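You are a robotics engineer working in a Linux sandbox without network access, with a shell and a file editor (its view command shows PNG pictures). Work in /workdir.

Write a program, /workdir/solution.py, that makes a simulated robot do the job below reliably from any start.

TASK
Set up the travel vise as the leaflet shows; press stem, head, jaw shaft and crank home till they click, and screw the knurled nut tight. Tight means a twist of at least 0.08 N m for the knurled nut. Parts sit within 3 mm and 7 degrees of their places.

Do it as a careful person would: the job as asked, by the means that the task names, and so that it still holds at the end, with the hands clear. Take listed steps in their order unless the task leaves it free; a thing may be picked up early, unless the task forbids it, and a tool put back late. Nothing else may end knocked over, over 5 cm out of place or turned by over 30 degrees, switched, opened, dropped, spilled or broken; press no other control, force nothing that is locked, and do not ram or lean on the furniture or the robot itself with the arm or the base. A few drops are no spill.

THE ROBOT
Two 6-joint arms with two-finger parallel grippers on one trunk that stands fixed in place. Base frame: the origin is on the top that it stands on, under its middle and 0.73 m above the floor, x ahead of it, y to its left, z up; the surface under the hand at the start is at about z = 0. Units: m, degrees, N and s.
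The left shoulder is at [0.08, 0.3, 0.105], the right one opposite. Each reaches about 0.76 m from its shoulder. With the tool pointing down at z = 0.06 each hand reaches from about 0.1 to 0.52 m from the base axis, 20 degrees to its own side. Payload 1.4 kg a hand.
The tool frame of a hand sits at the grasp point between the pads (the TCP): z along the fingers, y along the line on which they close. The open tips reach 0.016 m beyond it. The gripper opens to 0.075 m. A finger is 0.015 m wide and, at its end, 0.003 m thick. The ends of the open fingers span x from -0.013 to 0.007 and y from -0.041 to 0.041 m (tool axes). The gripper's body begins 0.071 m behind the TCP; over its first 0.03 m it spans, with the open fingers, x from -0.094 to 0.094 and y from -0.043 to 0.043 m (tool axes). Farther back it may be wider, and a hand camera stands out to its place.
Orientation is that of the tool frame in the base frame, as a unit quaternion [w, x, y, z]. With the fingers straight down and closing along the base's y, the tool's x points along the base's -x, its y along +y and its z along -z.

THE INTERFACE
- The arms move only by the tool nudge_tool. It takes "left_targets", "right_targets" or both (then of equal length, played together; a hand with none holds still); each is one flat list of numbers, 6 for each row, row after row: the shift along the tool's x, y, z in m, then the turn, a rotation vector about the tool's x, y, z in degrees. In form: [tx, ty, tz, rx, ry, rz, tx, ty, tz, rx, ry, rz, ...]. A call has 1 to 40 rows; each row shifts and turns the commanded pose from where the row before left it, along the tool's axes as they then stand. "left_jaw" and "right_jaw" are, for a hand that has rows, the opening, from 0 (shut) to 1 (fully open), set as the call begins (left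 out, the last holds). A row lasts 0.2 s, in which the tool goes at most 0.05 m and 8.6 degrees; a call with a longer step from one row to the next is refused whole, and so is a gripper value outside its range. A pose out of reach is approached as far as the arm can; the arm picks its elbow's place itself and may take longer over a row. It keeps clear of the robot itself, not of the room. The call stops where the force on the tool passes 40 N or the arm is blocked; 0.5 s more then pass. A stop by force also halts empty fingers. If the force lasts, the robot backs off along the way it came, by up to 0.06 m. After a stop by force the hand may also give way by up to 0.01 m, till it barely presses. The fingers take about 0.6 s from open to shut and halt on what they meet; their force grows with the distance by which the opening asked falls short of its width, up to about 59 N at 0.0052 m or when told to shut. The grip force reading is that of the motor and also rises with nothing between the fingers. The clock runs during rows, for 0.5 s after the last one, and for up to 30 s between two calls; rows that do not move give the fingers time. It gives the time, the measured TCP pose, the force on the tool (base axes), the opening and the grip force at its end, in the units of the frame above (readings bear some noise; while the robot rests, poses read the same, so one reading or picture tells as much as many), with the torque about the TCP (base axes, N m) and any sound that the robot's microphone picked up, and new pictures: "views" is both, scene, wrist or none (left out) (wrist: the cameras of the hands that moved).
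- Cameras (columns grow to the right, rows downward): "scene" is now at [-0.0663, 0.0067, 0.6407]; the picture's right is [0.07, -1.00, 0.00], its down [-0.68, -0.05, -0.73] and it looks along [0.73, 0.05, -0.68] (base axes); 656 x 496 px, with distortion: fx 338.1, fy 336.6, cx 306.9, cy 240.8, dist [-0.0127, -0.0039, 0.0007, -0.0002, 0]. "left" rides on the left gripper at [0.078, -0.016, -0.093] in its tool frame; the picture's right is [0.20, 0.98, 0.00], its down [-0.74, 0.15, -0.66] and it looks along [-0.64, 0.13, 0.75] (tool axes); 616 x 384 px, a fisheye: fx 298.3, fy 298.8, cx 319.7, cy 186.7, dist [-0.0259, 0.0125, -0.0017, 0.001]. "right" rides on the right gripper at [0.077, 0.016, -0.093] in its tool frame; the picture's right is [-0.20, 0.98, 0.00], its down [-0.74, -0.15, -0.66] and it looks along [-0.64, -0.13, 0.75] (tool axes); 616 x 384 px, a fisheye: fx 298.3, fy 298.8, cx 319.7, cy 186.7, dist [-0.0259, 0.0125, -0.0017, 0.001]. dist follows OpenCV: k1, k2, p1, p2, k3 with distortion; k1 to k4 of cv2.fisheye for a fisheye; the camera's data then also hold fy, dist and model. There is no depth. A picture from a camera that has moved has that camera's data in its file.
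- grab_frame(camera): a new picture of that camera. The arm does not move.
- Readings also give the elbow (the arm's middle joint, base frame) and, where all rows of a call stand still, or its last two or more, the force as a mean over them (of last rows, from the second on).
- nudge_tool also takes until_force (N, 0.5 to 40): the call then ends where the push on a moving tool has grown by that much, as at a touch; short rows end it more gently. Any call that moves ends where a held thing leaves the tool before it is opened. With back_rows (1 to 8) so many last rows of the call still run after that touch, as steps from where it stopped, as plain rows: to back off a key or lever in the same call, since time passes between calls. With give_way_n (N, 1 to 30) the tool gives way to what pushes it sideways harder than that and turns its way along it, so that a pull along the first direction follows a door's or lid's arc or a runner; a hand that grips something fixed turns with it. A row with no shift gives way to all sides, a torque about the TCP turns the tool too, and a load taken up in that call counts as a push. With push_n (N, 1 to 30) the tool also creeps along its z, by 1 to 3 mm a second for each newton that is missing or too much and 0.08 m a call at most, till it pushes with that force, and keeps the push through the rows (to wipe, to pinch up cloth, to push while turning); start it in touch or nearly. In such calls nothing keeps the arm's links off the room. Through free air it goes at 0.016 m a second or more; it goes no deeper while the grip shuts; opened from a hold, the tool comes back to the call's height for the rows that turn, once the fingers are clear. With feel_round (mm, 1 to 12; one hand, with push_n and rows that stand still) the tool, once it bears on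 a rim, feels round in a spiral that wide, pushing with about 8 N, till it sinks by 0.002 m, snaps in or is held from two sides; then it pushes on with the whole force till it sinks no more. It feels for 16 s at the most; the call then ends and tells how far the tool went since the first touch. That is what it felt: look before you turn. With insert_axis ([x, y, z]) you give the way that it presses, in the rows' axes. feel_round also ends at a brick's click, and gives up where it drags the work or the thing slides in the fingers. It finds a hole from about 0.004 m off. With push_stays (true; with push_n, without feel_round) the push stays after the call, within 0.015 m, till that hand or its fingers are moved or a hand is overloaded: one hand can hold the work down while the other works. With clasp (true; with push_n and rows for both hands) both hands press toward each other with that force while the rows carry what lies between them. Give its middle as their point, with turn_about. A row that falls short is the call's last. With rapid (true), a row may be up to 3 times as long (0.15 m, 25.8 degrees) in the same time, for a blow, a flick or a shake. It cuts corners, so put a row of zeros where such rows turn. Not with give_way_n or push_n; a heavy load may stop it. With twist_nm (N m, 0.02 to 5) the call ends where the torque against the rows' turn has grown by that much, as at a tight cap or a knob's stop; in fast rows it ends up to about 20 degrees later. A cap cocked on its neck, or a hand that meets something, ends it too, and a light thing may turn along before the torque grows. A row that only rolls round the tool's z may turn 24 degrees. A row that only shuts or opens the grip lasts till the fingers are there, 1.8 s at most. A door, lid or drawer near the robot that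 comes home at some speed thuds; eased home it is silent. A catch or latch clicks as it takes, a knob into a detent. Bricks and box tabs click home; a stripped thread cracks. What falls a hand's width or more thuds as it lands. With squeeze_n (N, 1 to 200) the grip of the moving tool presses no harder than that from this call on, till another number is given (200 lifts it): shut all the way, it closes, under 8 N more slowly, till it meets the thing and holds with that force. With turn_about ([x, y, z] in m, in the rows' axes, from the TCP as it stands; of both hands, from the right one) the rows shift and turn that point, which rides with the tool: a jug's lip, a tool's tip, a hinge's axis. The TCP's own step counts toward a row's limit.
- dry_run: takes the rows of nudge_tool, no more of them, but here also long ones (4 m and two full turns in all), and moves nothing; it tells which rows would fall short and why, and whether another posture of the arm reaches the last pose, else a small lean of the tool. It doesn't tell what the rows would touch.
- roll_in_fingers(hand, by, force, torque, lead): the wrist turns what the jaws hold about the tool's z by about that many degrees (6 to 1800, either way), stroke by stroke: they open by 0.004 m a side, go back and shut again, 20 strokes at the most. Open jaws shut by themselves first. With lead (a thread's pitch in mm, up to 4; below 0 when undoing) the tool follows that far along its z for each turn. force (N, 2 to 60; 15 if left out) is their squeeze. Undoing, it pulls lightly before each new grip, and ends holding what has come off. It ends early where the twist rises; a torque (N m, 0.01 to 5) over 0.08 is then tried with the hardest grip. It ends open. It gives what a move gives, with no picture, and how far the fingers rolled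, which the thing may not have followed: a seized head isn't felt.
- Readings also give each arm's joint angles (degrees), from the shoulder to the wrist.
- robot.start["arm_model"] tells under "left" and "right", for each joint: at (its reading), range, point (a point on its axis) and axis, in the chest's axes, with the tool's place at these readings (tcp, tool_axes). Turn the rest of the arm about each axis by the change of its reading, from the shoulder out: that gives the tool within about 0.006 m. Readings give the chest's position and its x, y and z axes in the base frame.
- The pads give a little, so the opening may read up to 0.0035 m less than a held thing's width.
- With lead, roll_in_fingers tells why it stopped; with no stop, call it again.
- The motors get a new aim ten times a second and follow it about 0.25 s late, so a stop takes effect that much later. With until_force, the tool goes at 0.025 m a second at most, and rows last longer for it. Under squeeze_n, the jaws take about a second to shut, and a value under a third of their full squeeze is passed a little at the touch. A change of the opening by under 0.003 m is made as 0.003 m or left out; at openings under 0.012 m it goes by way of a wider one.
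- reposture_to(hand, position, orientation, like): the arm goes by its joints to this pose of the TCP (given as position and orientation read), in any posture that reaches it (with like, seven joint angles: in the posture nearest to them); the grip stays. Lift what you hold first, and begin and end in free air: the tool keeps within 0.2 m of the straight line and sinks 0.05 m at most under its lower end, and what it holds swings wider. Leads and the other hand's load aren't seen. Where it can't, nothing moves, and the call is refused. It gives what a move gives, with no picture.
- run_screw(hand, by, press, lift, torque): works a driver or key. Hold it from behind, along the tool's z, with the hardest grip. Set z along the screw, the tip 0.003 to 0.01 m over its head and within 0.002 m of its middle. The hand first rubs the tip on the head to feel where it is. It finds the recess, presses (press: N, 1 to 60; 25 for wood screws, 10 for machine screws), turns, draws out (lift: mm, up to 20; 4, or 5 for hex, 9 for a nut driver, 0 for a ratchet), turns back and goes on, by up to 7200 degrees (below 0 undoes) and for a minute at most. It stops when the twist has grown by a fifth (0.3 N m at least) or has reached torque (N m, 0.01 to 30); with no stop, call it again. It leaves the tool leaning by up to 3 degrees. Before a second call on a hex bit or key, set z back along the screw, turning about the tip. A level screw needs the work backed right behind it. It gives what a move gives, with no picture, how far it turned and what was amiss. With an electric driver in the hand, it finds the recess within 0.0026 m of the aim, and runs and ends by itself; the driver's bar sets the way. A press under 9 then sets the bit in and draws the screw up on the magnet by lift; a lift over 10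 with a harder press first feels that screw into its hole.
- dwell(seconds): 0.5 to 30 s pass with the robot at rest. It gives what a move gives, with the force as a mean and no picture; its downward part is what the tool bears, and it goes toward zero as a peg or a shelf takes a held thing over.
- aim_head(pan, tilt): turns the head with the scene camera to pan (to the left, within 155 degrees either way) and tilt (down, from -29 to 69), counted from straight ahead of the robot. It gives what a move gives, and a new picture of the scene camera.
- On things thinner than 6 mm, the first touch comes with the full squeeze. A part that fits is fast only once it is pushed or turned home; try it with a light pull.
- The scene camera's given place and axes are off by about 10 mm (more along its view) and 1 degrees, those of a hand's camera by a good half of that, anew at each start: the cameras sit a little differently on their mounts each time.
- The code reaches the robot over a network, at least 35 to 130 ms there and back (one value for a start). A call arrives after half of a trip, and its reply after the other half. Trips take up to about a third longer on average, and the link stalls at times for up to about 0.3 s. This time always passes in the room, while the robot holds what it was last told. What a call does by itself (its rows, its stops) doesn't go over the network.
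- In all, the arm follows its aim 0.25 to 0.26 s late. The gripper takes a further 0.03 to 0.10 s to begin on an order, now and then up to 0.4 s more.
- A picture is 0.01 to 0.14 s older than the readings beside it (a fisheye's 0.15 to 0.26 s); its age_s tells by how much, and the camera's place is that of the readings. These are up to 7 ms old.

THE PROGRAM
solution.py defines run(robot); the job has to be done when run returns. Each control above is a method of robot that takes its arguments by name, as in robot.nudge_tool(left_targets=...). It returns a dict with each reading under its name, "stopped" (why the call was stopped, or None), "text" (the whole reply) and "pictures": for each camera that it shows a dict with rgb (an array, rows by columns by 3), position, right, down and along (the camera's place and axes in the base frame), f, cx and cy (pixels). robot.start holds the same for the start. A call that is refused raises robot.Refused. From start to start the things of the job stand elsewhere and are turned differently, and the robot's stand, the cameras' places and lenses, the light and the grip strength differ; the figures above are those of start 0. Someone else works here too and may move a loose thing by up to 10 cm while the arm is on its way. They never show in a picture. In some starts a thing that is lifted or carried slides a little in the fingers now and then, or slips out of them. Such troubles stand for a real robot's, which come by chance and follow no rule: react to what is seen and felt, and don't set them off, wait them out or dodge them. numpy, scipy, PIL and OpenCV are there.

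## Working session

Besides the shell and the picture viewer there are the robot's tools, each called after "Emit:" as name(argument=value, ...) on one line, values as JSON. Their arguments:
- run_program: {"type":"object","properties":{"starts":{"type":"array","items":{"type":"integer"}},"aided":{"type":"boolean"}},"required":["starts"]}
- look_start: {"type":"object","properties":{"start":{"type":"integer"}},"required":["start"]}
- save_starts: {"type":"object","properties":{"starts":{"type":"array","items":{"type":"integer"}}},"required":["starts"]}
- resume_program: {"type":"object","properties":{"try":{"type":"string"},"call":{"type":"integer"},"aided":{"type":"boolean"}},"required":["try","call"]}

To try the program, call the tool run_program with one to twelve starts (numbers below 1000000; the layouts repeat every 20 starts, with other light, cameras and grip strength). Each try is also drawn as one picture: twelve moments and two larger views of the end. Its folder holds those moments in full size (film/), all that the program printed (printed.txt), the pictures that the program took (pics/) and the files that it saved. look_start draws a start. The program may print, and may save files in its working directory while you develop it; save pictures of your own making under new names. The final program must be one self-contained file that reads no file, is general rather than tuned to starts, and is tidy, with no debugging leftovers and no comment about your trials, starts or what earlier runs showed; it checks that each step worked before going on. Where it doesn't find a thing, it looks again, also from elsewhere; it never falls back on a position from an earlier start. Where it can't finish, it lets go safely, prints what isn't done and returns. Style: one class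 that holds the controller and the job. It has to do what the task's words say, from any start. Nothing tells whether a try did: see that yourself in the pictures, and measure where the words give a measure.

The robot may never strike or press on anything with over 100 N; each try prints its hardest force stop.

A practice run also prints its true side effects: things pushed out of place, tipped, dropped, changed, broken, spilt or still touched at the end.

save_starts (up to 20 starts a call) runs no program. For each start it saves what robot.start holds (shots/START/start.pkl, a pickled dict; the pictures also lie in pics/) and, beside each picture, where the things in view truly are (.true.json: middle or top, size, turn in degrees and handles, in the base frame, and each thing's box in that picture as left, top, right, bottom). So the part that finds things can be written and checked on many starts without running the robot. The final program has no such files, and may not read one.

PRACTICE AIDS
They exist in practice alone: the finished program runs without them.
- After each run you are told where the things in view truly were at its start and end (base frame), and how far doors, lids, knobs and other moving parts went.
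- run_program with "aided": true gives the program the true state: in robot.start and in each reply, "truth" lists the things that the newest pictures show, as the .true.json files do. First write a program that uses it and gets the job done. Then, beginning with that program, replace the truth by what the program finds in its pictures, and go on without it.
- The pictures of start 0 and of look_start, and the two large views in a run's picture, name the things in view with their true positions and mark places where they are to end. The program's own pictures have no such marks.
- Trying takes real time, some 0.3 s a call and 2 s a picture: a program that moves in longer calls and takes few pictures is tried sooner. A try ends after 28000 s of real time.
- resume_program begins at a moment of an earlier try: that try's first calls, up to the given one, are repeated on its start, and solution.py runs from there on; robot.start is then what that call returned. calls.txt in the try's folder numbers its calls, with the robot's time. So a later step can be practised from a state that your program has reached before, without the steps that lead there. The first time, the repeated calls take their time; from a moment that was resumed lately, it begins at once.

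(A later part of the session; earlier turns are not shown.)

```bash
cd /workdir; cat src/a_geom.py src/b_models.py
```

```text
"""Sets up the travel vise as its leaflet shows.

Every part has a model of convex solids. The models are fitted to the edges and colours of the pictures, and
one Kalman filter holds the parts' poses together with the errors of the joints and of the cameras' mounts.
Grips and paths are planned against the same models. Lengths are in metres; the models are given in mm.
"""
import itertools
import re
from types import SimpleNamespace as Record

import cv2
import numpy as np
from scipy.spatial import ConvexHull
from scipy.spatial.distance import cdist
from scipy.spatial.transform import Rotation

MM = 0.001
DEG = np.pi / 180
X, Y, Z = np.eye(3)


# ---------------------------------------------------------------- poses

def unit(v):
    return v / (np.linalg.norm(v, axis=-1, keepdims=True) + 1e-12)


def pose(rotation=np.eye(3), position=(0, 0, 0)):
    m = np.eye(4)
    m[:3, :3], m[:3, 3] = rotation, position
    return m


def shift(vector):
    return pose(position=vector)


def turn(axis, degrees):
    return pose(cv2.Rodrigues(np.asarray(axis, float) * degrees * DEG)[0])


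def inverse(m):
    return pose(m[:3, :3].T, -m[:3, :3].T @ m[:3, 3])


def carry(m, points):
    return points @ m[:3, :3].T + m[:3, 3]


def from_twist(twist):
    """The pose of a twist: a rotation vector, then a shift."""
    return pose(cv2.Rodrigues(np.array(twist[:3], float))[0], twist[3:])


def to_twist(m):
    return np.r_[Rotation.from_matrix(m[:3, :3]).as_rotvec(), m[:3, 3]]


def skew(v):
    return np.array([[0, -v[2], v[1]], [v[2], 0, -v[0]], [-v[1], v[0], 0.0]])


def adjoint(m):
    """Takes a small twist from the frame m into the frame in which m is given."""
    a = np.zeros((6, 6))
    a[:3, :3] = a[3:, 3:] = m[:3, :3]
    a[3:, :3] = skew(m[:3, 3]) @ m[:3, :3]
    return a


def spread(degrees, millimetres):
    """The covariance of a twist."""
    return np.diag(np.r_[np.ones(3) * degrees * DEG, np.ones(3) * millimetres * MM] ** 2)


def gap(a, b):
    """How far two poses are apart, in metres and degrees."""
    twist = to_twist(inverse(a) @ b)
    return np.linalg.norm(twist[3:]), np.linalg.norm(twist[:3]) / DEG


def heading(m):
    return np.arctan2(m[1, 0], m[0, 0]) / DEG


# ---------------------------------------------------------------- models

COLOURS = DARK, BRASS, RED, BLUE, STEEL, WHITE, BROWN = range(7)


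def solid(points, colour):
    """The convex hull of points (mm), with its faces and edges."""
    points = np.asarray(points, float) * MM
    hull = ConvexHull(points)
    normals = hull.equations[:, :3]
    edges = []
    for i, corners in enumerate(hull.simplices):
        for k, j in enumerate(hull.neighbors[i]):
            if j > i and normals[i] @ normals[j] < 0.9995:
                edges.append((*points[np.delete(corners, k)], normals[i], normals[j]))
    _, first = np.unique(np.round(hull.equations, 5) + 0.0, axis=0, return_index=True)
    corners = points[hull.vertices]
    middle = (corners.min(0) + corners.max(0)) / 2
    return Record(planes=hull.equations[first], corners=corners, edges=edges, colour=colour, middle=middle,
                  radius=np.linalg.norm(corners - middle, axis=1).max(),
                  triangles=points[hull.simplices], normals=normals)


def box(xs, ys, zs, colour):
    return solid(list(itertools.product(xs, ys, zs)), colour)


def ring(axis, at, radius, centre=(0, 0, 0), sides=28):
    """The corners (mm) of a circle about a coordinate axis; of a square, if it has four sides."""
    angles = (np.arange(sides) + 0.5) * 2 * np.pi / sides
    radius = radius * (np.sqrt(2) if sides == 4 else 1.003)
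    flat = np.c_[np.full(sides, at), radius * np.cos(angles), radius * np.sin(angles)]
    return np.roll(flat, int(np.argmax(axis)), axis=1) + centre


def turned(axis, profile, colour, centre=(0, 0, 0), sides=28):
    """A solid of revolution from (place along the axis, radius) pairs."""
    return solid(np.vstack([ring(axis, at, radius, centre, sides) for at, radius in profile]), colour)


def model(solids, holes=()):
    """Points along the edges and on the faces of a thing. A hole is its rim, its outward normal and its colour."""
    rows = []

    def add_edge(a, b, left, right, colour, kind):
        length = np.linalg.norm(b - a)
        count = int(np.ceil(length / np.clip(length / 14, 1.3 * MM, 6 * MM)))
        for t in (np.arange(count) + 0.5) / count:
            rows.append(np.r_[a + t * (b - a), (b - a) / length, left, right, length / count, colour, kind])

    for s in solids:
        for a, b, left, right in s.edges:
            add_edge(a, b, left, right, s.colour, left @ right < 0.8)
    for rim, normal, colour in holes:
        for a, b in zip(rim * MM, np.roll(rim, 1, axis=0) * MM):
            add_edge(a, b, normal, normal, colour, 2)
    edges = np.array(rows)
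    edges = edges[depth_in(solids, edges[:, :3]) < 0.1 * MM]
    triangles = np.vstack([s.triangles for s in solids])
    area = np.linalg.norm(np.cross(triangles[:, 1] - triangles[:, 0], triangles[:, 2] - triangles[:, 0]), axis=1)
    random = np.random.default_rng(0)
    chosen = np.searchsorted(np.cumsum(area), (np.arange(500) + 0.5) / 500 * area.sum())
    spots = np.einsum('nk,nkd->nd', random.dirichlet([1.5] * 3, len(chosen)), triangles[chosen])
    normals = np.vstack([s.normals for s in solids])[chosen]
    colours = np.concatenate([np.full(len(s.triangles), s.colour) for s in solids])[chosen]
    bare = depth_in(solids, spots + 0.3 * MM * normals) < 0
    for rim, normal, _ in holes:
        bare &= np.linalg.norm(spots - rim.mean(0) * MM, axis=1) > np.linalg.norm(rim[0] - rim.mean(0)) * MM
    corners = np.vstack([s.corners for s in solids])
    middle = (corners.min(0) + corners.max(0)) / 2
    return Record(solids=solids, points=edges[:, :3], tangents=edges[:, 3:6], left=edges[:, 6:9],
                  right=edges[:, 9:12], lengths=edges[:, 12], colours=edges[:, 13].astype(int),
                  kinds=edges[:, 14].astype(int), spots=spots[bare], spot_normals=normals[bare],
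                  spot_colours=colours[bare], corners=corners, middle=middle,
                  radius=np.linalg.norm(corners - middle, axis=1).max())


def depth_in(solids, points):
    """How deep points lie in the solids; negative outside."""
    return np.max([-(points @ s.planes[:, :3].T + s.planes[:, 3]).max(-1) for s in solids], axis=0)


def blocked(solids, eye, points, grow=-0.15 * MM):
    """Which of the lines from the eye to the points pass through a solid."""
    hit = np.zeros(len(points), bool)
    rays = points - eye
    lengths = np.linalg.norm(rays, axis=1)
    for s in solids:
        along = np.clip(rays @ (s.middle - eye) / lengths ** 2, 0, 1)
        near = np.nonzero(~hit & (np.linalg.norm(eye + along[:, None] * rays - s.middle, axis=1)
                                  < s.radius + abs(grow)))[0]
        if len(near):
            rate = rays[near] @ s.planes[:, :3].T + 1e-12
            t = (grow - s.planes[:, :3] @ eye - s.planes[:, 3]) / rate
            enter, leave = np.where(rate < 0, t, 0).max(1), np.where(rate > 0, t, 1).min(1)
            hit[near] = np.maximum(enter, 0) < np.minimum(leave, 1)
    return hit


def collar(colour):
    return turned(Z, [(0, 11), (13, 11)], colour, sides=4)


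def bar(start, end, colour):
    """The arm of a collar between two points (x, y)."""
    start, end = np.array(start, float), np.array(end, float)
    side = unit(end - start)[::-1] * [4, -4]
    return solid([(*(p + k * side), z) for p in (start, end) for k in (1, -1) for z in (0, 4)], colour)


def wire(start, end):
    return solid(np.vstack([ring(Z, p[2], 1.5, (p[0], p[1], 0), 6) for p in (start, end)]), STEEL)


def square_hole(at, normal, colour):
    return ring(Z, at, 5.3, sides=4), normal, colour


MODELS = {
    'pedestal': model([box((-30, 100), (-45, 45), (0, 8.5), DARK), turned(Z, [(8.5, 15.3), (32, 13)], DARK)],
                      [square_hole(32, Z, DARK)]),
    'stem': model([turned(Z, [(0, 3.8), (2, 5), (86, 5)], STEEL, sides=4),
                   turned(Z, [(86, 5), (94, 5)], RED, sides=4),
                   turned(Z, [(94, 5), (110, 5), (112, 3.8)], STEEL, sides=4)]),
    'sleeve': model([turned(Z, [(0, 10.1), (0.9, 11), (35.1, 11), (36, 10.1)], BRASS)],
                    [square_hole(36, Z, BRASS), square_hole(0, -Z, BRASS)]),
    'rest': model([collar(RED), bar((11, 0), (138, 0), RED), wire((135, 0, 4), (135, 0, 33.5)),
                   wire((135, 0, 33.5), (135, 11, 44)), wire((135, 0, 33.5), (135, -11, 44))],
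                  [square_hole(13, Z, RED), square_hole(0, -Z, RED)]),
    'screen': model([collar(BLUE), bar((8, 4.1), (95, 46.2), BLUE), box((62, 122), (44.5, 48.1), (0, 65.2), WHITE)],
                    [square_hole(13, Z, BLUE), square_hole(0, -Z, BLUE)]),
    'head': model([solid([(x, a * y, b * z) for x in (-19, 19) for y, z in ((11, 6.7), (6.7, 10.3))
                          for a in (1, -1) for b in (1, -1)], DARK),
                   box((-10.9, 10.9), (-10.9, 10.9), (-27.8, -10.3), DARK), turned(X, [(-22, 9.7), (-19, 9.7)], BRASS),
                   turned(Z, [(10.3, 2.5), (17.6, 2.5)], STEEL, sides=14)],
                  [(ring(X, 19, 5.1), X, DARK), (ring(X, -22, 5.1), -X, BRASS), square_hole(-27.8, -Z, DARK)]),
    'shaft': model([turned(X, [(-51.3, 3.8), (-48.5, 4.9), (0, 4.9)], STEEL), turned(X, [(0, 9), (6.8, 9)], STEEL),
                    turned(X, [(6.8, 7), (27.8, 7)], STEEL), turned(X, [(27.8, 9), (41.5, 9)], BRASS),
                    turned(X, [(41.5, 5.6), (54, 5), (69.7, 1.5)], DARK)]),
    'crank': model([turned(X, [(-13.8, 10), (0, 10)], BRASS), box((-5.8, 0), (-5, 5), (-37.8, -8), BRASS),
                    turned(X, [(-23.8, 6), (-5.8, 6)], BROWN, centre=(0, 0, -32))], [(ring(X, 0, 5), X, BRASS)]),
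    'nut': model([turned(Z, [(0, 9), (13.7, 9)], BRASS)], [(ring(Z, 0, 3), -Z, BRASS)]),
    'holder': model([box((-23, 23), (-16, 16), (-4, -2), WHITE), box((-11, 11), (-11, 11), (-2, 16), WHITE)]),
    'cradle': model([box((-45, 43.5), (-14, 14), (-24, -21), WHITE), box((-38, -32), (-8.3, 8.3), (-21, 0), WHITE),
                     box((32, 38), (-12.4, 12.4), (-21, 0), WHITE)]),
    'leaflet': model([solid([(x, y, z) for y in (-210, 210) for x, z in ((0, 1), (134, 265), (137, 263), (3, 0))],
                            WHITE)]),
}


def finger(side):
    """The finger on one side of the tool's y axis, with its pad at y = 0."""
    def section(z, far, inner, outer):
        return [(x, side * y, z) for x in (7.3, far) for y in (inner, outer)]
    knuckle, root = section(-9.6, -27.1, 0.9, 7.4), section(-45, -60.2, 3.4, 21.8)
    return [solid(section(16, -3.2, 0.1, 2.8) + section(11.2, -8.5, 0.1, 3.7) + knuckle, DARK),
            solid(knuckle + root, DARK), solid(root + section(-53, -76, 3.4, 25) + section(-61.2, -90, 3.4, 25), DARK)]


def open_fingers(opening):
    """A model of both fingers with only those edges that stand free against the room."""
    shape = model([solid((s.corners + side * Y * opening / 2) / MM, DARK) for side in (1, -1) for s in finger(side)[:2]])
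    shape.kinds[:] = 0
    shape.lengths[shape.points[:, 2] < -44.5 * MM] = 0
    return shape


def links(side):
    """The solids of an arm, for each frame of its chain."""
    return {0: [turned(Z, [(0, 48), (145, 55)], DARK, sides=8)],
            1: [box((-38, 38), (-40, 40), (0, 300), WHITE)],
            2: [box((-95, 40), (-55, 55), (-40, 80), DARK), box((-90, -30), (-32, 32), (80, 275), WHITE)],
            3: [box((-88, 30), (-36, 36), (-32, 32), DARK), box((-88, -35), (-32, 32), (32, 104), DARK)],
            6: [box((-94, 9), (-46, 46), (-88, -61), DARK),
                turned(Z, [(-196, 32), (-88, 32)], DARK, centre=(-44, 0, 0), sides=8),
                box((58, 96), (16 * side - 18, 16 * side + 18), (-118, -75), DARK),
                box((-15, 60), (16 * side - 16, 16 * side + 16), (-125, -103), DARK)]}


FINGERS = {side: finger(side) for side in (1, -1)}
LINKS = {'left': links(-1), 'right': links(1)}
MAST = [turned(Z, [(0, 62), (25, 62)], DARK, sides=8),
        solid(np.vstack([ring(Z, 0, 32, sides=4), ring(Z, 520, 30, (-100, 0, 0), 4)]), DARK)]
```

```bash
cd /workdir; cat src/c_vision.py src/d_arm.py
```

```text
# ---------------------------------------------------------------- pictures

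ORIENTATIONS = 8
BLURS = (1.0, 2.2, 4.5, 9.0)


def view_of(picture):
    """A picture with its lens, the camera's pose as it is read, and its edges."""
    rgb = picture['rgb'].astype(np.float32)
    axes = Rotation.from_matrix(np.array([picture['right'], picture['down'], picture['along']]).T).as_matrix()
    plain = cv2.morphologyEx(cv2.GaussianBlur(rgb, (0, 0), 0.7), cv2.MORPH_OPEN, np.ones((3, 3), np.uint8))
    return Record(rgb=rgb, read=pose(axes, picture['position']), focal=np.array([picture['f'], picture['fy']]),
                  centre=np.array([picture['cx'], picture['cy']]), dist=np.array(picture['dist']),
                  fisheye=picture['model'] == 'fisheye', size=np.array(rgb.shape[1::-1]), maps={},
                  slopes=[cv2.Sobel(plain, -1, dx, 1 - dx, scale=0.125) for dx in (1, 0)],
                  light=cv2.GaussianBlur(plain.mean(2), (0, 0), 2) + 40)


def project(view, points):
    """The pixels of points in the camera's frame."""
    k = view.dist
    radial = np.hypot(points[..., 0], points[..., 1]) + 1e-12
    if view.fisheye:
        angle = np.arctan2(radial, points[..., 2])
        flat = points[..., :2] * (angle * np.polyval([k[3], k[2], k[1], k[0], 1], angle ** 2) / radial)[..., None]
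    else:
        flat = points[..., :2] / np.maximum(points[..., 2:], radial[..., None] / 2)
        square = (flat ** 2).sum(-1, keepdims=True)
        lean = k[3:1:-1]
        flat = flat * (np.polyval([k[4], k[1], k[0], 1], square) + 2 * (flat @ lean)[..., None]) + square * lean
    return flat * view.focal + view.centre


def rays_of(view, pixels):
    """The directions, in the camera's frame, in which pixels look."""
    def direction(flat):
        radial = np.linalg.norm(flat, axis=-1, keepdims=True) + 1e-9
        angle = radial if view.fisheye else np.arctan(radial)
        return np.concatenate([flat / radial * np.sin(angle), np.cos(angle)], axis=-1)
    flat = (pixels - view.centre) / view.focal
    for _ in range(4):
        flat = flat + (pixels - project(view, direction(flat))) / view.focal
    return direction(flat)


def in_picture(view, points):
    pixels = project(view, points)
    return ((pixels > 4) & (pixels < view.size - 5)).all(-1) & (unit(points)[..., 2] > 0.55)


def sample(image, pixels):
    grid = pixels.astype(np.float32).reshape(len(pixels), -1, 2)
    values = cv2.remap(image, grid, None, cv2.INTER_LINEAR, borderMode=cv2.BORDER_REPLICATE)
    return values.reshape(pixels.shape[:-1] + image.shape[2:])


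def ramp(values, zero, one):
    return np.clip((values - zero) / (one - zero), 0, 1)


def colour_maps(view):
    """For each colour of the models, how well each pixel fits it."""
    smooth = np.log(cv2.GaussianBlur(view.rgb, (0, 0), 0.8) + 6)
    red, blue = smooth[..., 0] - smooth[..., 1], smooth[..., 2] - smooth[..., 1]
    level = smooth.mean(2)
    level = level - np.percentile(level[::4, ::4], 70)
    grey = ramp(np.hypot(red, blue), 0.38, 0.22)
    return np.array([grey * ramp(level, -0.2, -0.45),
                     ramp(-blue - red, 0.12, 0.28) * ramp(red, -0.15, -0.05) * ramp(red + 0.4 * blue, 0.35, 0.2),
                     ramp(red + 0.7 * blue, 0.25, 0.45),
                     ramp(blue - red, 0.45, 0.7) * ramp(blue, 0.15, 0.3),
                     grey * ramp(level, -0.9, -0.4),
                     grey * ramp(level, -0.4, -0.1),
                     ramp(red, 0.15, 0.25) * ramp(red, 0.8, 0.6)])


def edge_evidence(across, along, light):
    """How much the slopes across and along a line speak for an edge there, from 0 to 1."""
    strength = np.maximum(across - along, 0) / light ** 2
    return strength / (strength + 0.04 ** 2)


def maps_of(view, level):
    """Edge evidence by orientation, and the colour maps, both widened for a search at this level."""
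    if level not in view.maps:
        if level == 0:
            gx, gy = view.slopes
            xx, xy, yy = ((a * b).sum(2) for a, b in ((gx, gx), (gx, gy), (gy, gy)))
            edges = []
            for angle in np.arange(ORIENTATIONS) * np.pi / ORIENTATIONS:
                c, s = np.float32(np.cos(angle)), np.float32(np.sin(angle))
                across = c * c * xx + 2 * c * s * xy + s * s * yy
                edges.append(edge_evidence(across, 2 * (xx + yy - across), view.light))
            view.maps[0] = np.concatenate([edges, colour_maps(view)]).astype(np.float32)
        else:
            size = 2 * int(BLURS[level] * 0.5) + 1
            view.maps[level] = np.array([
                cv2.GaussianBlur(cv2.dilate(m, np.ones((size, size), np.uint8)) if i < ORIENTATIONS else m,
                                 (0, 0), BLURS[level] * 0.5) for i, m in enumerate(maps_of(view, 0))])
    return view.maps[level]


def pixel_motion(view, place, points):
    """The pixels of a thing's points, and how they move with a twist of the thing."""
    seen = carry(place, points)
    pixels = project(view, seen)
    by_shift = np.stack([(project(view, seen + 1e-5 * place[:3, i]) - pixels) / 1e-5 for i in range(3)], -1)
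    return pixels, np.concatenate([np.cross(points[:, None], by_shift), by_shift], -1)


def screen_of(solids, place, margin):
    """Solids at a place in the camera's frame, as something that hides what lies behind it."""
    middles = carry(place, np.array([s.middle for s in solids]))
    sines = (np.array([s.radius for s in solids]) + margin) / np.linalg.norm(middles, axis=1)
    return Record(solids=solids, back=inverse(place), margin=margin, toward=unit(middles),
                  cosines=np.where(sines < 1, np.sqrt(np.abs(1 - sines ** 2)), -1))


def hidden(points, others):
    """Which points in the camera's frame lie behind one of the screens."""
    hit, rays = np.zeros(len(points), bool), unit(points)
    for other in others:
        ahead = (rays @ other.toward.T > other.cosines).any(0)
        if ahead.any():
            hit |= blocked(itertools.compress(other.solids, ahead), other.back[:3, 3], carry(other.back, points),
                           other.margin)
    return hit


def outline(view, shape, place, others=()):
    """The edges and face spots of a thing that the camera sees, and their share of all that face it."""
    eye = inverse(place)[:3, 3]

    toward = unit(eye - shape.points)
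    left, right = (toward * shape.left).sum(1), (toward * shape.right).sum(1)
    rim = left * right <= 0
    index = np.nonzero(rim | ((shape.kinds > 0) & (np.minimum(left, right) > 0.15)))[0]
    facing = (unit(eye - shape.spots) * shape.spot_normals).sum(1)
    spots = np.nonzero(facing > 0.2)[0]
    both = np.vstack([shape.points[index], shape.spots[spots]])
    bare = ~blocked(shape.solids, eye, both)
    visible = bare & in_picture(view, carry(place, both)) & ~hidden(carry(place, both), others)
    index, spots = index[visible[:len(index)]], spots[visible[len(index):]]
    points = shape.points[index]
    pixels, motion = pixel_motion(view, place, points)
    tangents = np.einsum('nij,nj->ni', motion[:, :, 3:], shape.tangents[index])
    lengths = np.linalg.norm(tangents, axis=1) * shape.lengths[index]
    normals = unit(tangents[:, ::-1] * [1, -1])
    outward = unit(np.cross(toward[index], shape.tangents[index]))
    outward *= np.sign((outward * (shape.left + shape.right)[index]).sum(1, keepdims=True) + 1e-9)
    normals *= np.sign(np.einsum('ni,nij,nj->n', normals, motion[:, :, 3:], outward))[:, None]
    beside = points + outward * np.linalg.norm(eye - points, axis=1, keepdims=True) * 2 / view.focal[0]
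    outer = rim[index] & ~blocked(shape.solids, eye, eye + 3 * (beside - eye), 0)
    return Record(points=points, pixels=pixels, motion=motion, normals=normals, lengths=lengths, outer=outer,
                  weights=lengths * np.where(outer | (shape.kinds[index] == 2), 1, 0.35), index=index,
                  colours=shape.colours[index], spots=shape.spots[spots], spot_colours=shape.spot_colours[spots],
                  spot_weights=facing[spots], share=visible.sum() / max(bare.sum(), 1))


def probes(view, seen, place, count):
    """Where to read the maps to score a fit: pixels, their motion, the maps' numbers and weights."""
    def spaced(weights, number):
        return np.searchsorted(np.cumsum(weights), (np.arange(number) + 0.5) / number * weights.sum())
    e = spaced(seen.weights, count)
    angle = np.arctan2(seen.normals[e, 1], seen.normals[e, 0])
    groups = [(seen.pixels[e], seen.motion[e], np.rint(angle / np.pi * ORIENTATIONS).astype(int) % ORIENTATIONS, 0.6)]
    if len(seen.spots):
        s = spaced(seen.spot_weights, count // 2)
        groups.append((*pixel_motion(view, place, seen.spots[s]), ORIENTATIONS + seen.spot_colours[s], 0.4))
    distinct = seen.lengths * (seen.outer & (seen.colours < STEEL))
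    if distinct.any():
        o = spaced(distinct, count // 2)
        groups.append((seen.pixels[o] + 3.5 * seen.normals[o], seen.motion[o], ORIENTATIONS + seen.colours[o], -0.2))
    pixels, motion, layers = (np.concatenate([g[i] for g in groups]) for i in range(3))
    return pixels, motion, layers, np.concatenate([np.full(len(g[0]), g[3] / len(g[0])) for g in groups])


def scores(view, level, probe, twists):
    pixels, motion, layers, weights = probe
    moved = (twists @ motion.reshape(-1, 6).T).astype(np.float32) + (pixels.ravel() + 0.5).astype(np.float32)
    u, v = (np.clip(moved[:, i::2].astype(np.int32), 0, view.size[i] - 1) for i in range(2))
    return maps_of(view, level).ravel()[(layers * view.size[1] + v) * view.size[0] + u] @ weights


def search(view, shape, place, covariance, others=(), particles=1200):
    """The best scoring twist within the covariance, by a swarm that narrows from coarse to fine."""
    seen = outline(view, shape, place, others)
    if seen.lengths.sum() < 15:
        return np.zeros(6), -1.0
    probe = probes(view, seen, place, 100)
    random = np.random.default_rng(0)
    root = np.linalg.cholesky(covariance)
    effect = probe[1].reshape(-1, 6) @ root
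    gains, axes = np.linalg.eigh(effect.T @ effect / len(effect))
    first = min(np.searchsorted(BLURS, np.sqrt(gains[-1]) / 3), len(BLURS) - 1)
    swarm = random.normal(size=(2 * particles, 6)) * 1.2
    swarm[0] = 0
    for level in [first] + [k for k in range(first, -1, -1) for _ in range(2)]:
        value = scores(view, level, probe, swarm @ root.T) - 0.004 * (swarm ** 2).sum(1)
        best = swarm[np.argsort(-value)[:particles // 20]]
        steps = random.normal(size=(particles, 6)) / np.sqrt(3 + np.abs(gains) / (0.6 * BLURS[level]) ** 2) @ axes.T
        swarm = np.vstack([best, best[random.integers(len(best), size=particles)] + steps])
    return root @ best[0], value.max()


def refine(view, shape, prior, covariance, twist, others=()):
    """Fits the edges to a fraction of a pixel. Gives the pose, its information matrix and its score."""
    stiffness = np.zeros((7, 7))
    stiffness[:6, :6], stiffness[6, 6] = np.linalg.inv(covariance), 1 / 0.3 ** 2
    place, swell = prior @ from_twist(twist), 0.0
    for reach in (3.5, 2.5, 2.0, 1.5):
        seen = outline(view, shape, place, others)
        if seen.lengths.sum() < 15:
            return None
        offsets = np.arange(-reach - 0.5, reach + 0.6, 0.5)
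        line = seen.pixels[:, None] + offsets[:, None] * seen.normals[:, None]
        gx, gy = (sample(g, line) for g in view.slopes)
        across = ((gx * seen.normals[:, :1, None] + gy * seen.normals[:, 1:, None]) ** 2).sum(2)
        along = (gx ** 2 + gy ** 2).sum(2) - across
        slope = np.sqrt(across)
        peaks = (slope[:, 1:-1] >= slope[:, :-2]) & (slope[:, 1:-1] > slope[:, 2:])
        peak = 1 + np.argmax(peaks * slope[:, 1:-1] * np.exp(-(offsets[1:-1] / reach) ** 2), axis=1)
        n = np.arange(len(peak))
        before, top, after = (slope[n, peak + i] for i in (-1, 0, 1))
        found = offsets[peak] + np.clip(0.25 * (after - before) / np.maximum(2 * top - before - after, 1e-6), -0.5, 0.5)
        trust = peaks.any(1) * edge_evidence(across[n, peak], 2 * along[n, peak], sample(view.light, seen.pixels))
        rows = np.c_[np.einsum('ni,nij->nj', seen.normals, seen.motion), seen.outer]
        weights = trust * seen.weights / max(6, seen.weights.sum() / 50) / 0.35 ** 2
        state = np.r_[to_twist(inverse(prior) @ place), 0]
        step = np.r_[np.zeros(6), swell]
        for _ in range(4):
            robust = weights / (1 + ((found - rows @ step) / (0.35 * reach)) ** 2) ** 2
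            information = rows.T @ (rows * robust[:, None])
            step = np.linalg.solve(information + stiffness, rows.T @ (robust * found) - stiffness @ state)
        pull = rows.T @ (robust * (found - rows @ step))
        place, swell = place @ from_twist(step[:6]), step[6]
    share = information[:6, 6] / (information[6, 6] + stiffness[6, 6])
    misses = found - rows @ step
    matched = trust * np.exp(-(misses / 1.2) ** 2)
    colour = scores(view, 0, probes(view, seen, place, 160), step[None, :6])[0]
    return Record(place=place, information=information[:6, :6] - np.outer(share, information[6, :6]), pull=pull[:6],
                  edges=matched @ seen.weights / seen.weights.sum(), score=colour, length=seen.weights.sum(),
                  seen=seen, misses=misses, trust=trust)


def match(view, shape, prior, covariance, others=(), particles=600):
    """Searches and refines; a weak fit that lies far from the prior is searched once more from there."""
    fit = refine(view, shape, prior, covariance, search(view, shape, prior, covariance, others, particles)[0], others)
    if 0.4 < quality(fit) < 0.78 and np.greater(gap(prior, fit.place), (2 * MM, 2)).any():
        twist = search(view, shape, fit.place, covariance / 3, others, particles)[0]
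        twist = to_twist(inverse(prior) @ fit.place @ from_twist(twist))
        fit = max(fit, refine(view, shape, prior, covariance, twist, others), key=quality)
    return fit


def quality(fit):
    return -1.0 if fit is None else (fit.edges + fit.score) / 2


# ---------------------------------------------------------------- arms

HANDS = ('left', 'right')
JOINTS = [0, 1, 3, 4, 5, 6]
SHOULDER, UPPER_ARM, FOREARM, WRIST = np.array([(20, 0, 105.1), (0, 0, 264), (-60, 0, 245), (0, 0, 73.9)]) * MM
TIP = np.array([44.1, 0, 166.4]) * MM
STIFFNESS = np.array([80, 80, 80, 10, 10, 10.0])


def rotations(axis, angles):
    k = skew(axis)
    angles = np.asarray(angles)[..., None, None]
    return np.eye(3) + np.sin(angles) * k + (1 - np.cos(angles)) * (k @ k)


def chain(base, q):
    """The frames of the six joints and of the tool. The angles may be stacked."""
    frames = np.zeros(q.shape[:-1] + (7, 4, 4))
    rotation, position = np.eye(3), base
    links = zip((0 * X, SHOULDER, UPPER_ARM, FOREARM, WRIST, 0 * X), (Z, Y, Y, Y, X, Z))
    for i, (link, axis) in enumerate(links):
        position = position + rotation @ link
        rotation = rotation @ rotations(axis, q[..., i] - (i == 4) * np.pi / 2)
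        frames[..., i, :3, :3], frames[..., i, :3, 3] = rotation, position
    frames[..., 6, :3, :3], frames[..., 6, :3, 3] = rotation, position + rotation @ TIP
    frames[..., 3, 3] = 1
    return frames


def tool_at(base, q):
    return chain(base, q)[..., 6, :, :]


def angles_for(base, tool):
    """The joint angles that bring the tool to a pose; the elbow is straight where that is too far away."""
    wrist = tool[..., :3, 3] - tool[..., :3, :3] @ TIP - base
    swing = np.arctan2(wrist[..., 1], wrist[..., 0])
    r = rotations(Z, -swing) @ tool[..., :3, :3]
    pitch = np.arctan2(r[..., 0, 2], r[..., 2, 2]) % (2 * np.pi)
    out = np.hypot(wrist[..., 0], wrist[..., 1]) - SHOULDER[0] - WRIST[2] * np.sin(pitch)
    up = wrist[..., 2] - SHOULDER[2] - WRIST[2] * np.cos(pitch)
    a, b = UPPER_ARM[2], np.linalg.norm(FOREARM)
    bend = np.arccos(np.clip((out ** 2 + up ** 2 - a * a - b * b) / (2 * a * b), -1, 1))
    shoulder = np.arctan2(out, up) - np.arctan2(b * np.sin(bend), a + b * np.cos(bend))
    elbow = bend - np.arctan2(FOREARM[0], FOREARM[2])
    return np.stack([swing, shoulder, elbow, pitch - shoulder - elbow, np.arccos(np.clip(r[..., 1, 2], -1, 1)),
                     np.arctan2(r[..., 1, 0], r[..., 1, 1])], -1)


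def jacobian(base, q):
    """The twist of the tool in the base frame for each joint."""
    frames = chain(base, q)[:6]
    axes = np.array([frame[:3, :3] @ axis for frame, axis in zip(frames, (Z, Y, Y, Y, X, Z))])
    return np.c_[axes, np.cross(frames[:, :3, 3], axes)].T


def other_hand(hand):
    return HANDS[hand == 'left']
```

```bash
cd /workdir; cat src/e_find.py src/f_grips.py
```

```text
# ---------------------------------------------------------------- finding things

REGION = np.array([[0.07, -0.62], [0.68, 0.52]])


def resting(name, up):
    """A thing's model, and its pose when it rests on the table with this direction up."""
    rotation = Rotation.align_vectors([Z], [unit(np.array(up, float))])[0].as_matrix()
    return Record(shape=MODELS[name], pose=pose(rotation, -Z * (MODELS[name].corners @ rotation[2]).min()), stand=None)


def standing(name, stand):
    """The same for a thing in its stand."""
    return Record(shape=model(MODELS[name].solids + MODELS[stand].solids), pose=resting(stand, Z).pose, stand=stand)


def looks(colour, anchor, area, period, stances, knocked=()):
    """How a thing shows: a colour, a point (mm) that has it, the least area (mm2) of it there, the turn after which
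    it looks the same, the ways in which it is laid out, and the ways in which it may lie after a fall."""
    return Record(colour=colour, anchor=np.array(anchor) * MM, area=area, period=period, stances=stances,
                  knocked=list(knocked))


LOOKS = {
    'pedestal': looks(DARK, (35, 0, 8), 900, 360, [resting('pedestal', Z)]),
    'screen': looks(BLUE, (0, 0, 9), 100, 360, [resting('screen', Z)],
                    [resting('screen', (0.3, -0.9, -0.3)), resting('screen', (-0.45, 0.6, -0.65))]),
    'rest': looks(RED, (0, 0, 9), 100, 360, [resting('rest', Z)],
                  [resting('rest', (0.05, k, 0.15)) for k in (1, -1)] + [resting('rest', (0.24, 0, -1))]),
    'shaft': looks(BRASS, (35, 0, 0), 40, 360, [standing('shaft', 'cradle')], [resting('shaft', Z)]),
    'stem': looks(RED, (0, 0, 90), 10, 360, [standing('stem', 'holder')], [resting('stem', X)]),
    'head': looks(DARK, (0, 0, -5), 200, 360, [resting('head', up) for up in (Y, -Y, Z)],
                  [resting('head', up) for up in (X, -X)]),
    'crank': looks(BRASS, (-7, 0, 0), 50, 360, [resting('crank', up) for up in ((0, 1, 0.125), (0, -1, 0.125), -X)],
                   [resting('crank', (1, 0, -0.45))]),
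    'sleeve': looks(BRASS, (0, 0, 18), 100, 90, [resting('sleeve', Z)], [resting('sleeve', X)]),
    'nut': looks(BRASS, (0, 0, 7), 40, 1, [resting('nut', Z)], [resting('nut', X), resting('nut', -Z)]),
}


def table_spread(world, anchor, degrees, millimetres, lean=1.5):
    """The covariance of a thing that may turn about a point and slide on the table."""
    to_own = adjoint(shift(anchor) @ pose(world[:3, :3].T))
    return to_own @ spread([lean, lean, degrees], [millimetres, millimetres, lean]) @ to_own.T


def detect(view, camera, look, stances, others, wanted, tries=7):
    """Looks for a thing wherever its colour shows, at the places on the table that are wanted. Gives the fits,
    best first; their worth is lowered where the patch of colour reaches beyond the thing."""
    mask = maps_of(view, 0)[ORIENTATIONS + look.colour] > 0.3
    every = mask.sum() // 15000 + 1
    patches = cv2.connectedComponents(mask.astype(np.uint8))[1][mask][::every]
    rays = rays_of(view, np.argwhere(mask)[::every, ::-1].astype(float))
    keep = np.nonzero(in_picture(view, rays) & (rays @ camera[2, :3] < -0.2))[0]
    height = max(carry(stance.pose, look.anchor)[2] for stance in stances)
    keep = keep[~hidden(rays[keep] * ((height - camera[2, 3]) / (rays[keep] @ camera[2, :3]))[:, None], others)]
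    rays, patches = rays[keep], patches[keep]
    back, guesses = inverse(camera), []
    for stance in stances:
        anchor = carry(stance.pose, look.anchor)
        points = carry(camera, rays * ((anchor[2] - camera[2, 3]) / (rays @ camera[2, :3]))[:, None])
        points = points[wanted(points[:, :2])]
        cells, member = np.unique(np.floor(points[:, :2] / max(0.04, 0.12 * camera[2, 3])), axis=0, return_inverse=True)
        period = look.period if stance.pose[2, 2] > 0.9 else 360
        for cell in range(len(cells)):
            spots = points[member.ravel() == cell]
            middle = spots.mean(0)
            distance = np.linalg.norm(middle - camera[:3, 3])
            if len(spots) * every * (distance / view.focal[0]) ** 2 < look.area * MM ** 2:
                continue
            moves = np.array([np.r_[0, 0, k * DEG, spot - middle] for k in (-5, 0, 5)
                              for spot in spots[::len(spots) // 80 + 1]])
            for yaw in range(0, period, 15):
                world = shift(middle) @ turn(Z, yaw) @ shift(-anchor) @ stance.pose
                seen = outline(view, stance.shape, back @ world)
                if seen.share > 0.5 and seen.lengths.sum() > 15:
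                    twists = moves @ adjoint(inverse(world) @ shift(middle)).T
                    value = scores(view, 1 if distance > 0.3 else 2, probes(view, seen, back @ world, 50), twists)
                    guesses.append((value.max(), stance, world @ from_twist(twists[value.argmax()])))
    fits, taken = [], []
    for _, stance, world in sorted(guesses, key=lambda guess: -guess[0]):
        near = [other for other in taken if gap(other @ shift(look.anchor), world @ shift(look.anchor))[0] < 0.02]
        if len(near) > tries / 2 or any(gap(other, world)[1] < 20 for other in near):
            continue
        taken.append(world)
        covariance = table_spread(world, look.anchor, 7, 4)
        twist, _ = search(view, stance.shape, back @ world, covariance, others, particles=400)
        fit = refine(view, stance.shape, back @ world, covariance, twist, others)
        if fit is not None and fit.seen.share > 0.5:
            inside = hidden(2 * rays, [screen_of(stance.shape.solids, fit.place, 1.5 * fit.place[2, 3] / view.focal[0])])
            touched = np.isin(patches, patches[inside])
            fit.world, fit.stance = camera @ fit.place, stance
            fit.worth = quality(fit) - 0.3 * (1 - inside.sum() / max(touched.sum(), 1))
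            fits.append(fit)
        if len(taken) == tries:
            break
    return sorted(fits, key=lambda fit: -fit.worth)


def in_region(points):
    return ((points > REGION[0]) & (points < REGION[1])).all(-1)


def find_leaflets(view, camera, others):
    """The poses of the boards that stand behind the parts."""
    back, shape, fits = inverse(camera), MODELS['leaflet'], []
    for x, y in itertools.product((0.47, 0.55, 0.63), np.arange(-0.4, 0.7, 0.07)):
        covariance = spread([0.7, 0.7, 2], [30, 25, 4])
        twist, value = search(view, shape, back @ shift([x, y, 0]), covariance, others, particles=300)
        if value > 0.5:
            fit = refine(view, shape, back @ shift([x, y, 0]), covariance, twist, others)
            if quality(fit) > 0.6 and fit.seen.share > 0.4:
                fits.append(fit)
    found = []
    for fit in sorted(fits, key=lambda fit: -quality(fit)):
        if all(gap(fit.place, other.place)[0] > 0.42 for other in found):
            found.append(fit)
    return found


# ---------------------------------------------------------------- grips and fits

PAD = np.array([0, 0, 9]) * MM
WIDEST = 0.075
LEANS = {'crank': 40, 'nut': 30, 'rest': 20, 'screen': 20, 'sleeve': 20, 'head': 10}
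WEIGHTS = {'pedestal': 7.5, 'stem': 0.8, 'sleeve': 0.8, 'shaft': 0.8}


def balls(solids, slacks):
    """Balls (centre, radius) that cover the solids and stand out from each by its slack (mm) at most."""
    found = []
    for s, slack in zip(solids, np.broadcast_to(slacks, len(solids)) * MM):
        low, high = s.corners.min(0), s.corners.max(0)
        step = max(slack, (np.prod(high - low) / 2500) ** (1 / 3))
        grid = np.array(list(itertools.product(*(np.linspace(a, b, int((b - a) / step) + 3) for a, b in zip(low, high)))))
        points = np.vstack([grid[depth_in([s], grid) > -1e-6], s.corners])
        radii = depth_in([s], points) + slack
        covers = cdist(points, points) <= radii[:, None]
        bare = np.ones(len(points), bool)
        while bare.any():
            best = np.argmax(covers[:, bare].sum(1))
            found.append(np.r_[points[best], radii[best]])
            bare &= ~covers[best]
    return np.array(found)


FINGER_BALLS = balls(FINGERS[1], [2, 5, 8])
LINK_BALLS = {hand: {k: balls(solids, 9 if k == 6 else 16) for k, solids in LINKS[hand].items()} for hand in LINKS}
LOAD_BALLS = {name: balls(MODELS[name].solids, 7 if name == 'pedestal' else 3) for name in LOOKS}


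def hand_balls(hand, opening):
    finger_balls = FINGER_BALLS + [0, opening / 2, 0, 0]
    return np.vstack([LINK_BALLS[hand][6], finger_balls, finger_balls * [1, -1, 1, 1]])


def distance_to(solids, place, spheres, reach=0.06):
    """The least distance between solids and each of a stack of sets of balls, up to a reach."""
    centres, radii = carry(inverse(place), spheres[..., :3]), spheres[..., 3]
    least = np.full(radii.shape, reach)
    for s in solids:
        outside = np.maximum(s.corners.min(0) - centres, centres - s.corners.max(0))
        near = outside.max(-1) < radii + reach
        apart = np.maximum(np.linalg.norm(np.maximum(outside[near], 0), axis=1) - 1e-9, -depth_in([s], centres[near]))
        least[near] = np.minimum(least[near], apart - radii[near])
    return least.min(-1)


def grips(name, *pinches):
    """The tool's poses in a part's frame for pinches: a point (mm), the directions across, the width, a cost."""
    found = []
    face = np.array([(x, 0, z) for z in np.arange(-10, 16.5, 2) for x in np.linspace(7, max(0.88 * z - 18.4, -28), 9)])
    face[:, 0] = np.minimum(face[:, 0], 7) * MM
    face[:, 2] *= MM
    for point, directions, width, cost in pinches:
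        for across, sign, angle in itertools.product(directions, (1, -1), range(0, 360, 10)):
            start = Rotation.align_vectors([sign * across, Z if abs(across[2]) < 0.9 else X], [Y, Z], [1e3, 1])[0]
            tool = pose(start.as_matrix(), np.array(point) * MM) @ turn(Y, angle) @ shift(-PAD)
            pads = carry(tool, np.vstack([face + k * Y * width * MM / 2 for k in (1, -1)]))
            found.append((tool, width * MM, cost, depth_in(MODELS[name].solids, pads).max() < 0.6 * MM))
    poses, widths, costs, fitting = map(np.array, zip(*found))
    return Record(poses=poses[fitting], widths=widths[fitting], costs=costs[fitting])


def around(axis, first, angles):
    return [turn(axis, angle)[:3, :3] @ first for angle in angles]


LEVEL = around(Z, X, range(0, 180, 15))
GRIPS = {
    'pedestal': grips('pedestal', ((0, 0, 19), (X,), 30, 0), ((0, 0, 19), around(Z, X, (-10, 10)), 30, 0.5)),
    'stem': grips('stem', ((0, 0, 68), (X, Y), 10, 0), ((0, 0, 98), (X, Y), 10, 0.5)),
    'sleeve': grips('sleeve', ((0, 0, 22), LEVEL, 22, 0)),
    'rest': grips('rest', ((0, 0, 10.5), (Y,), 22, 0), ((0, 0, 14), (X,), 22, 2)),
    'screen': grips('screen', ((0, 0, 10.5), (Y,), 22, 0), ((0, 0, 14), (X,), 22, 2), ((85, 46.3, 52), (Y,), 3.6, 2)),
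    'head': grips('head', ((0, 0, -1), (Y,), 22, 0), ((-1.5, 0, 0), (X,), 41, 0.5)),
    'shaft': grips('shaft', ((17, 0, 3.5), (Y,), 14, 0), ((34.6, 0, 0), (Y,), 18, 0.5)),
    'crank': grips('crank', ((-8, 0, 0), (Y,), 20, 0), ((-6, 0, -14), (Z,), 48, 1), ((-6.9, 0, 0), (X,), 13.8, 1)),
    'nut': grips('nut', ((0, 0, 11), LEVEL, 18, 0)),
}


def fit_on(parent, seat, way, travel, mouth, force=0, turns=1):
    """Where (mm) a part sits on another, the way and the travel by which it gets there, the point of it that meets
    the other first, the force that it takes, and in how many turns about z it may sit."""
    return Record(parent=parent, seats=[shift(np.array(seat) * MM) @ turn(Z, k * 360 / turns) for k in range(turns)],
                  way=way, travel=travel * MM, mouth=np.array(mouth) * MM, force=force)


FITS = {
    'stem': fit_on('pedestal', (0, 0, 10), -Z, 22, (0, 0, 0), 30, 4),
    'sleeve': fit_on('pedestal', (0, 0, 32), -Z, 90, (0, 0, 0), 0, 4),
    'rest': fit_on('pedestal', (0, 0, 68), -Z, 54, (0, 0, 0)),
    'screen': fit_on('pedestal', (0, 0, 81), -Z, 41, (0, 0, 0)),
    'head': fit_on('pedestal', (0, 0, 132), -Z, 17.8, (0, 0, -27.8), 30),
    'shaft': fit_on('head', (19, 0, 0), -X, 51.3, (-51.3, 0, 0), 30),
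    'crank': fit_on('head', (-22, 0, 0), X, 10.3, (0, 0, 0), 30),
    'nut': fit_on('head', (0, 0, 10.3), -Z, 7.3, (0, 0, 0), 0, 12),
}
```

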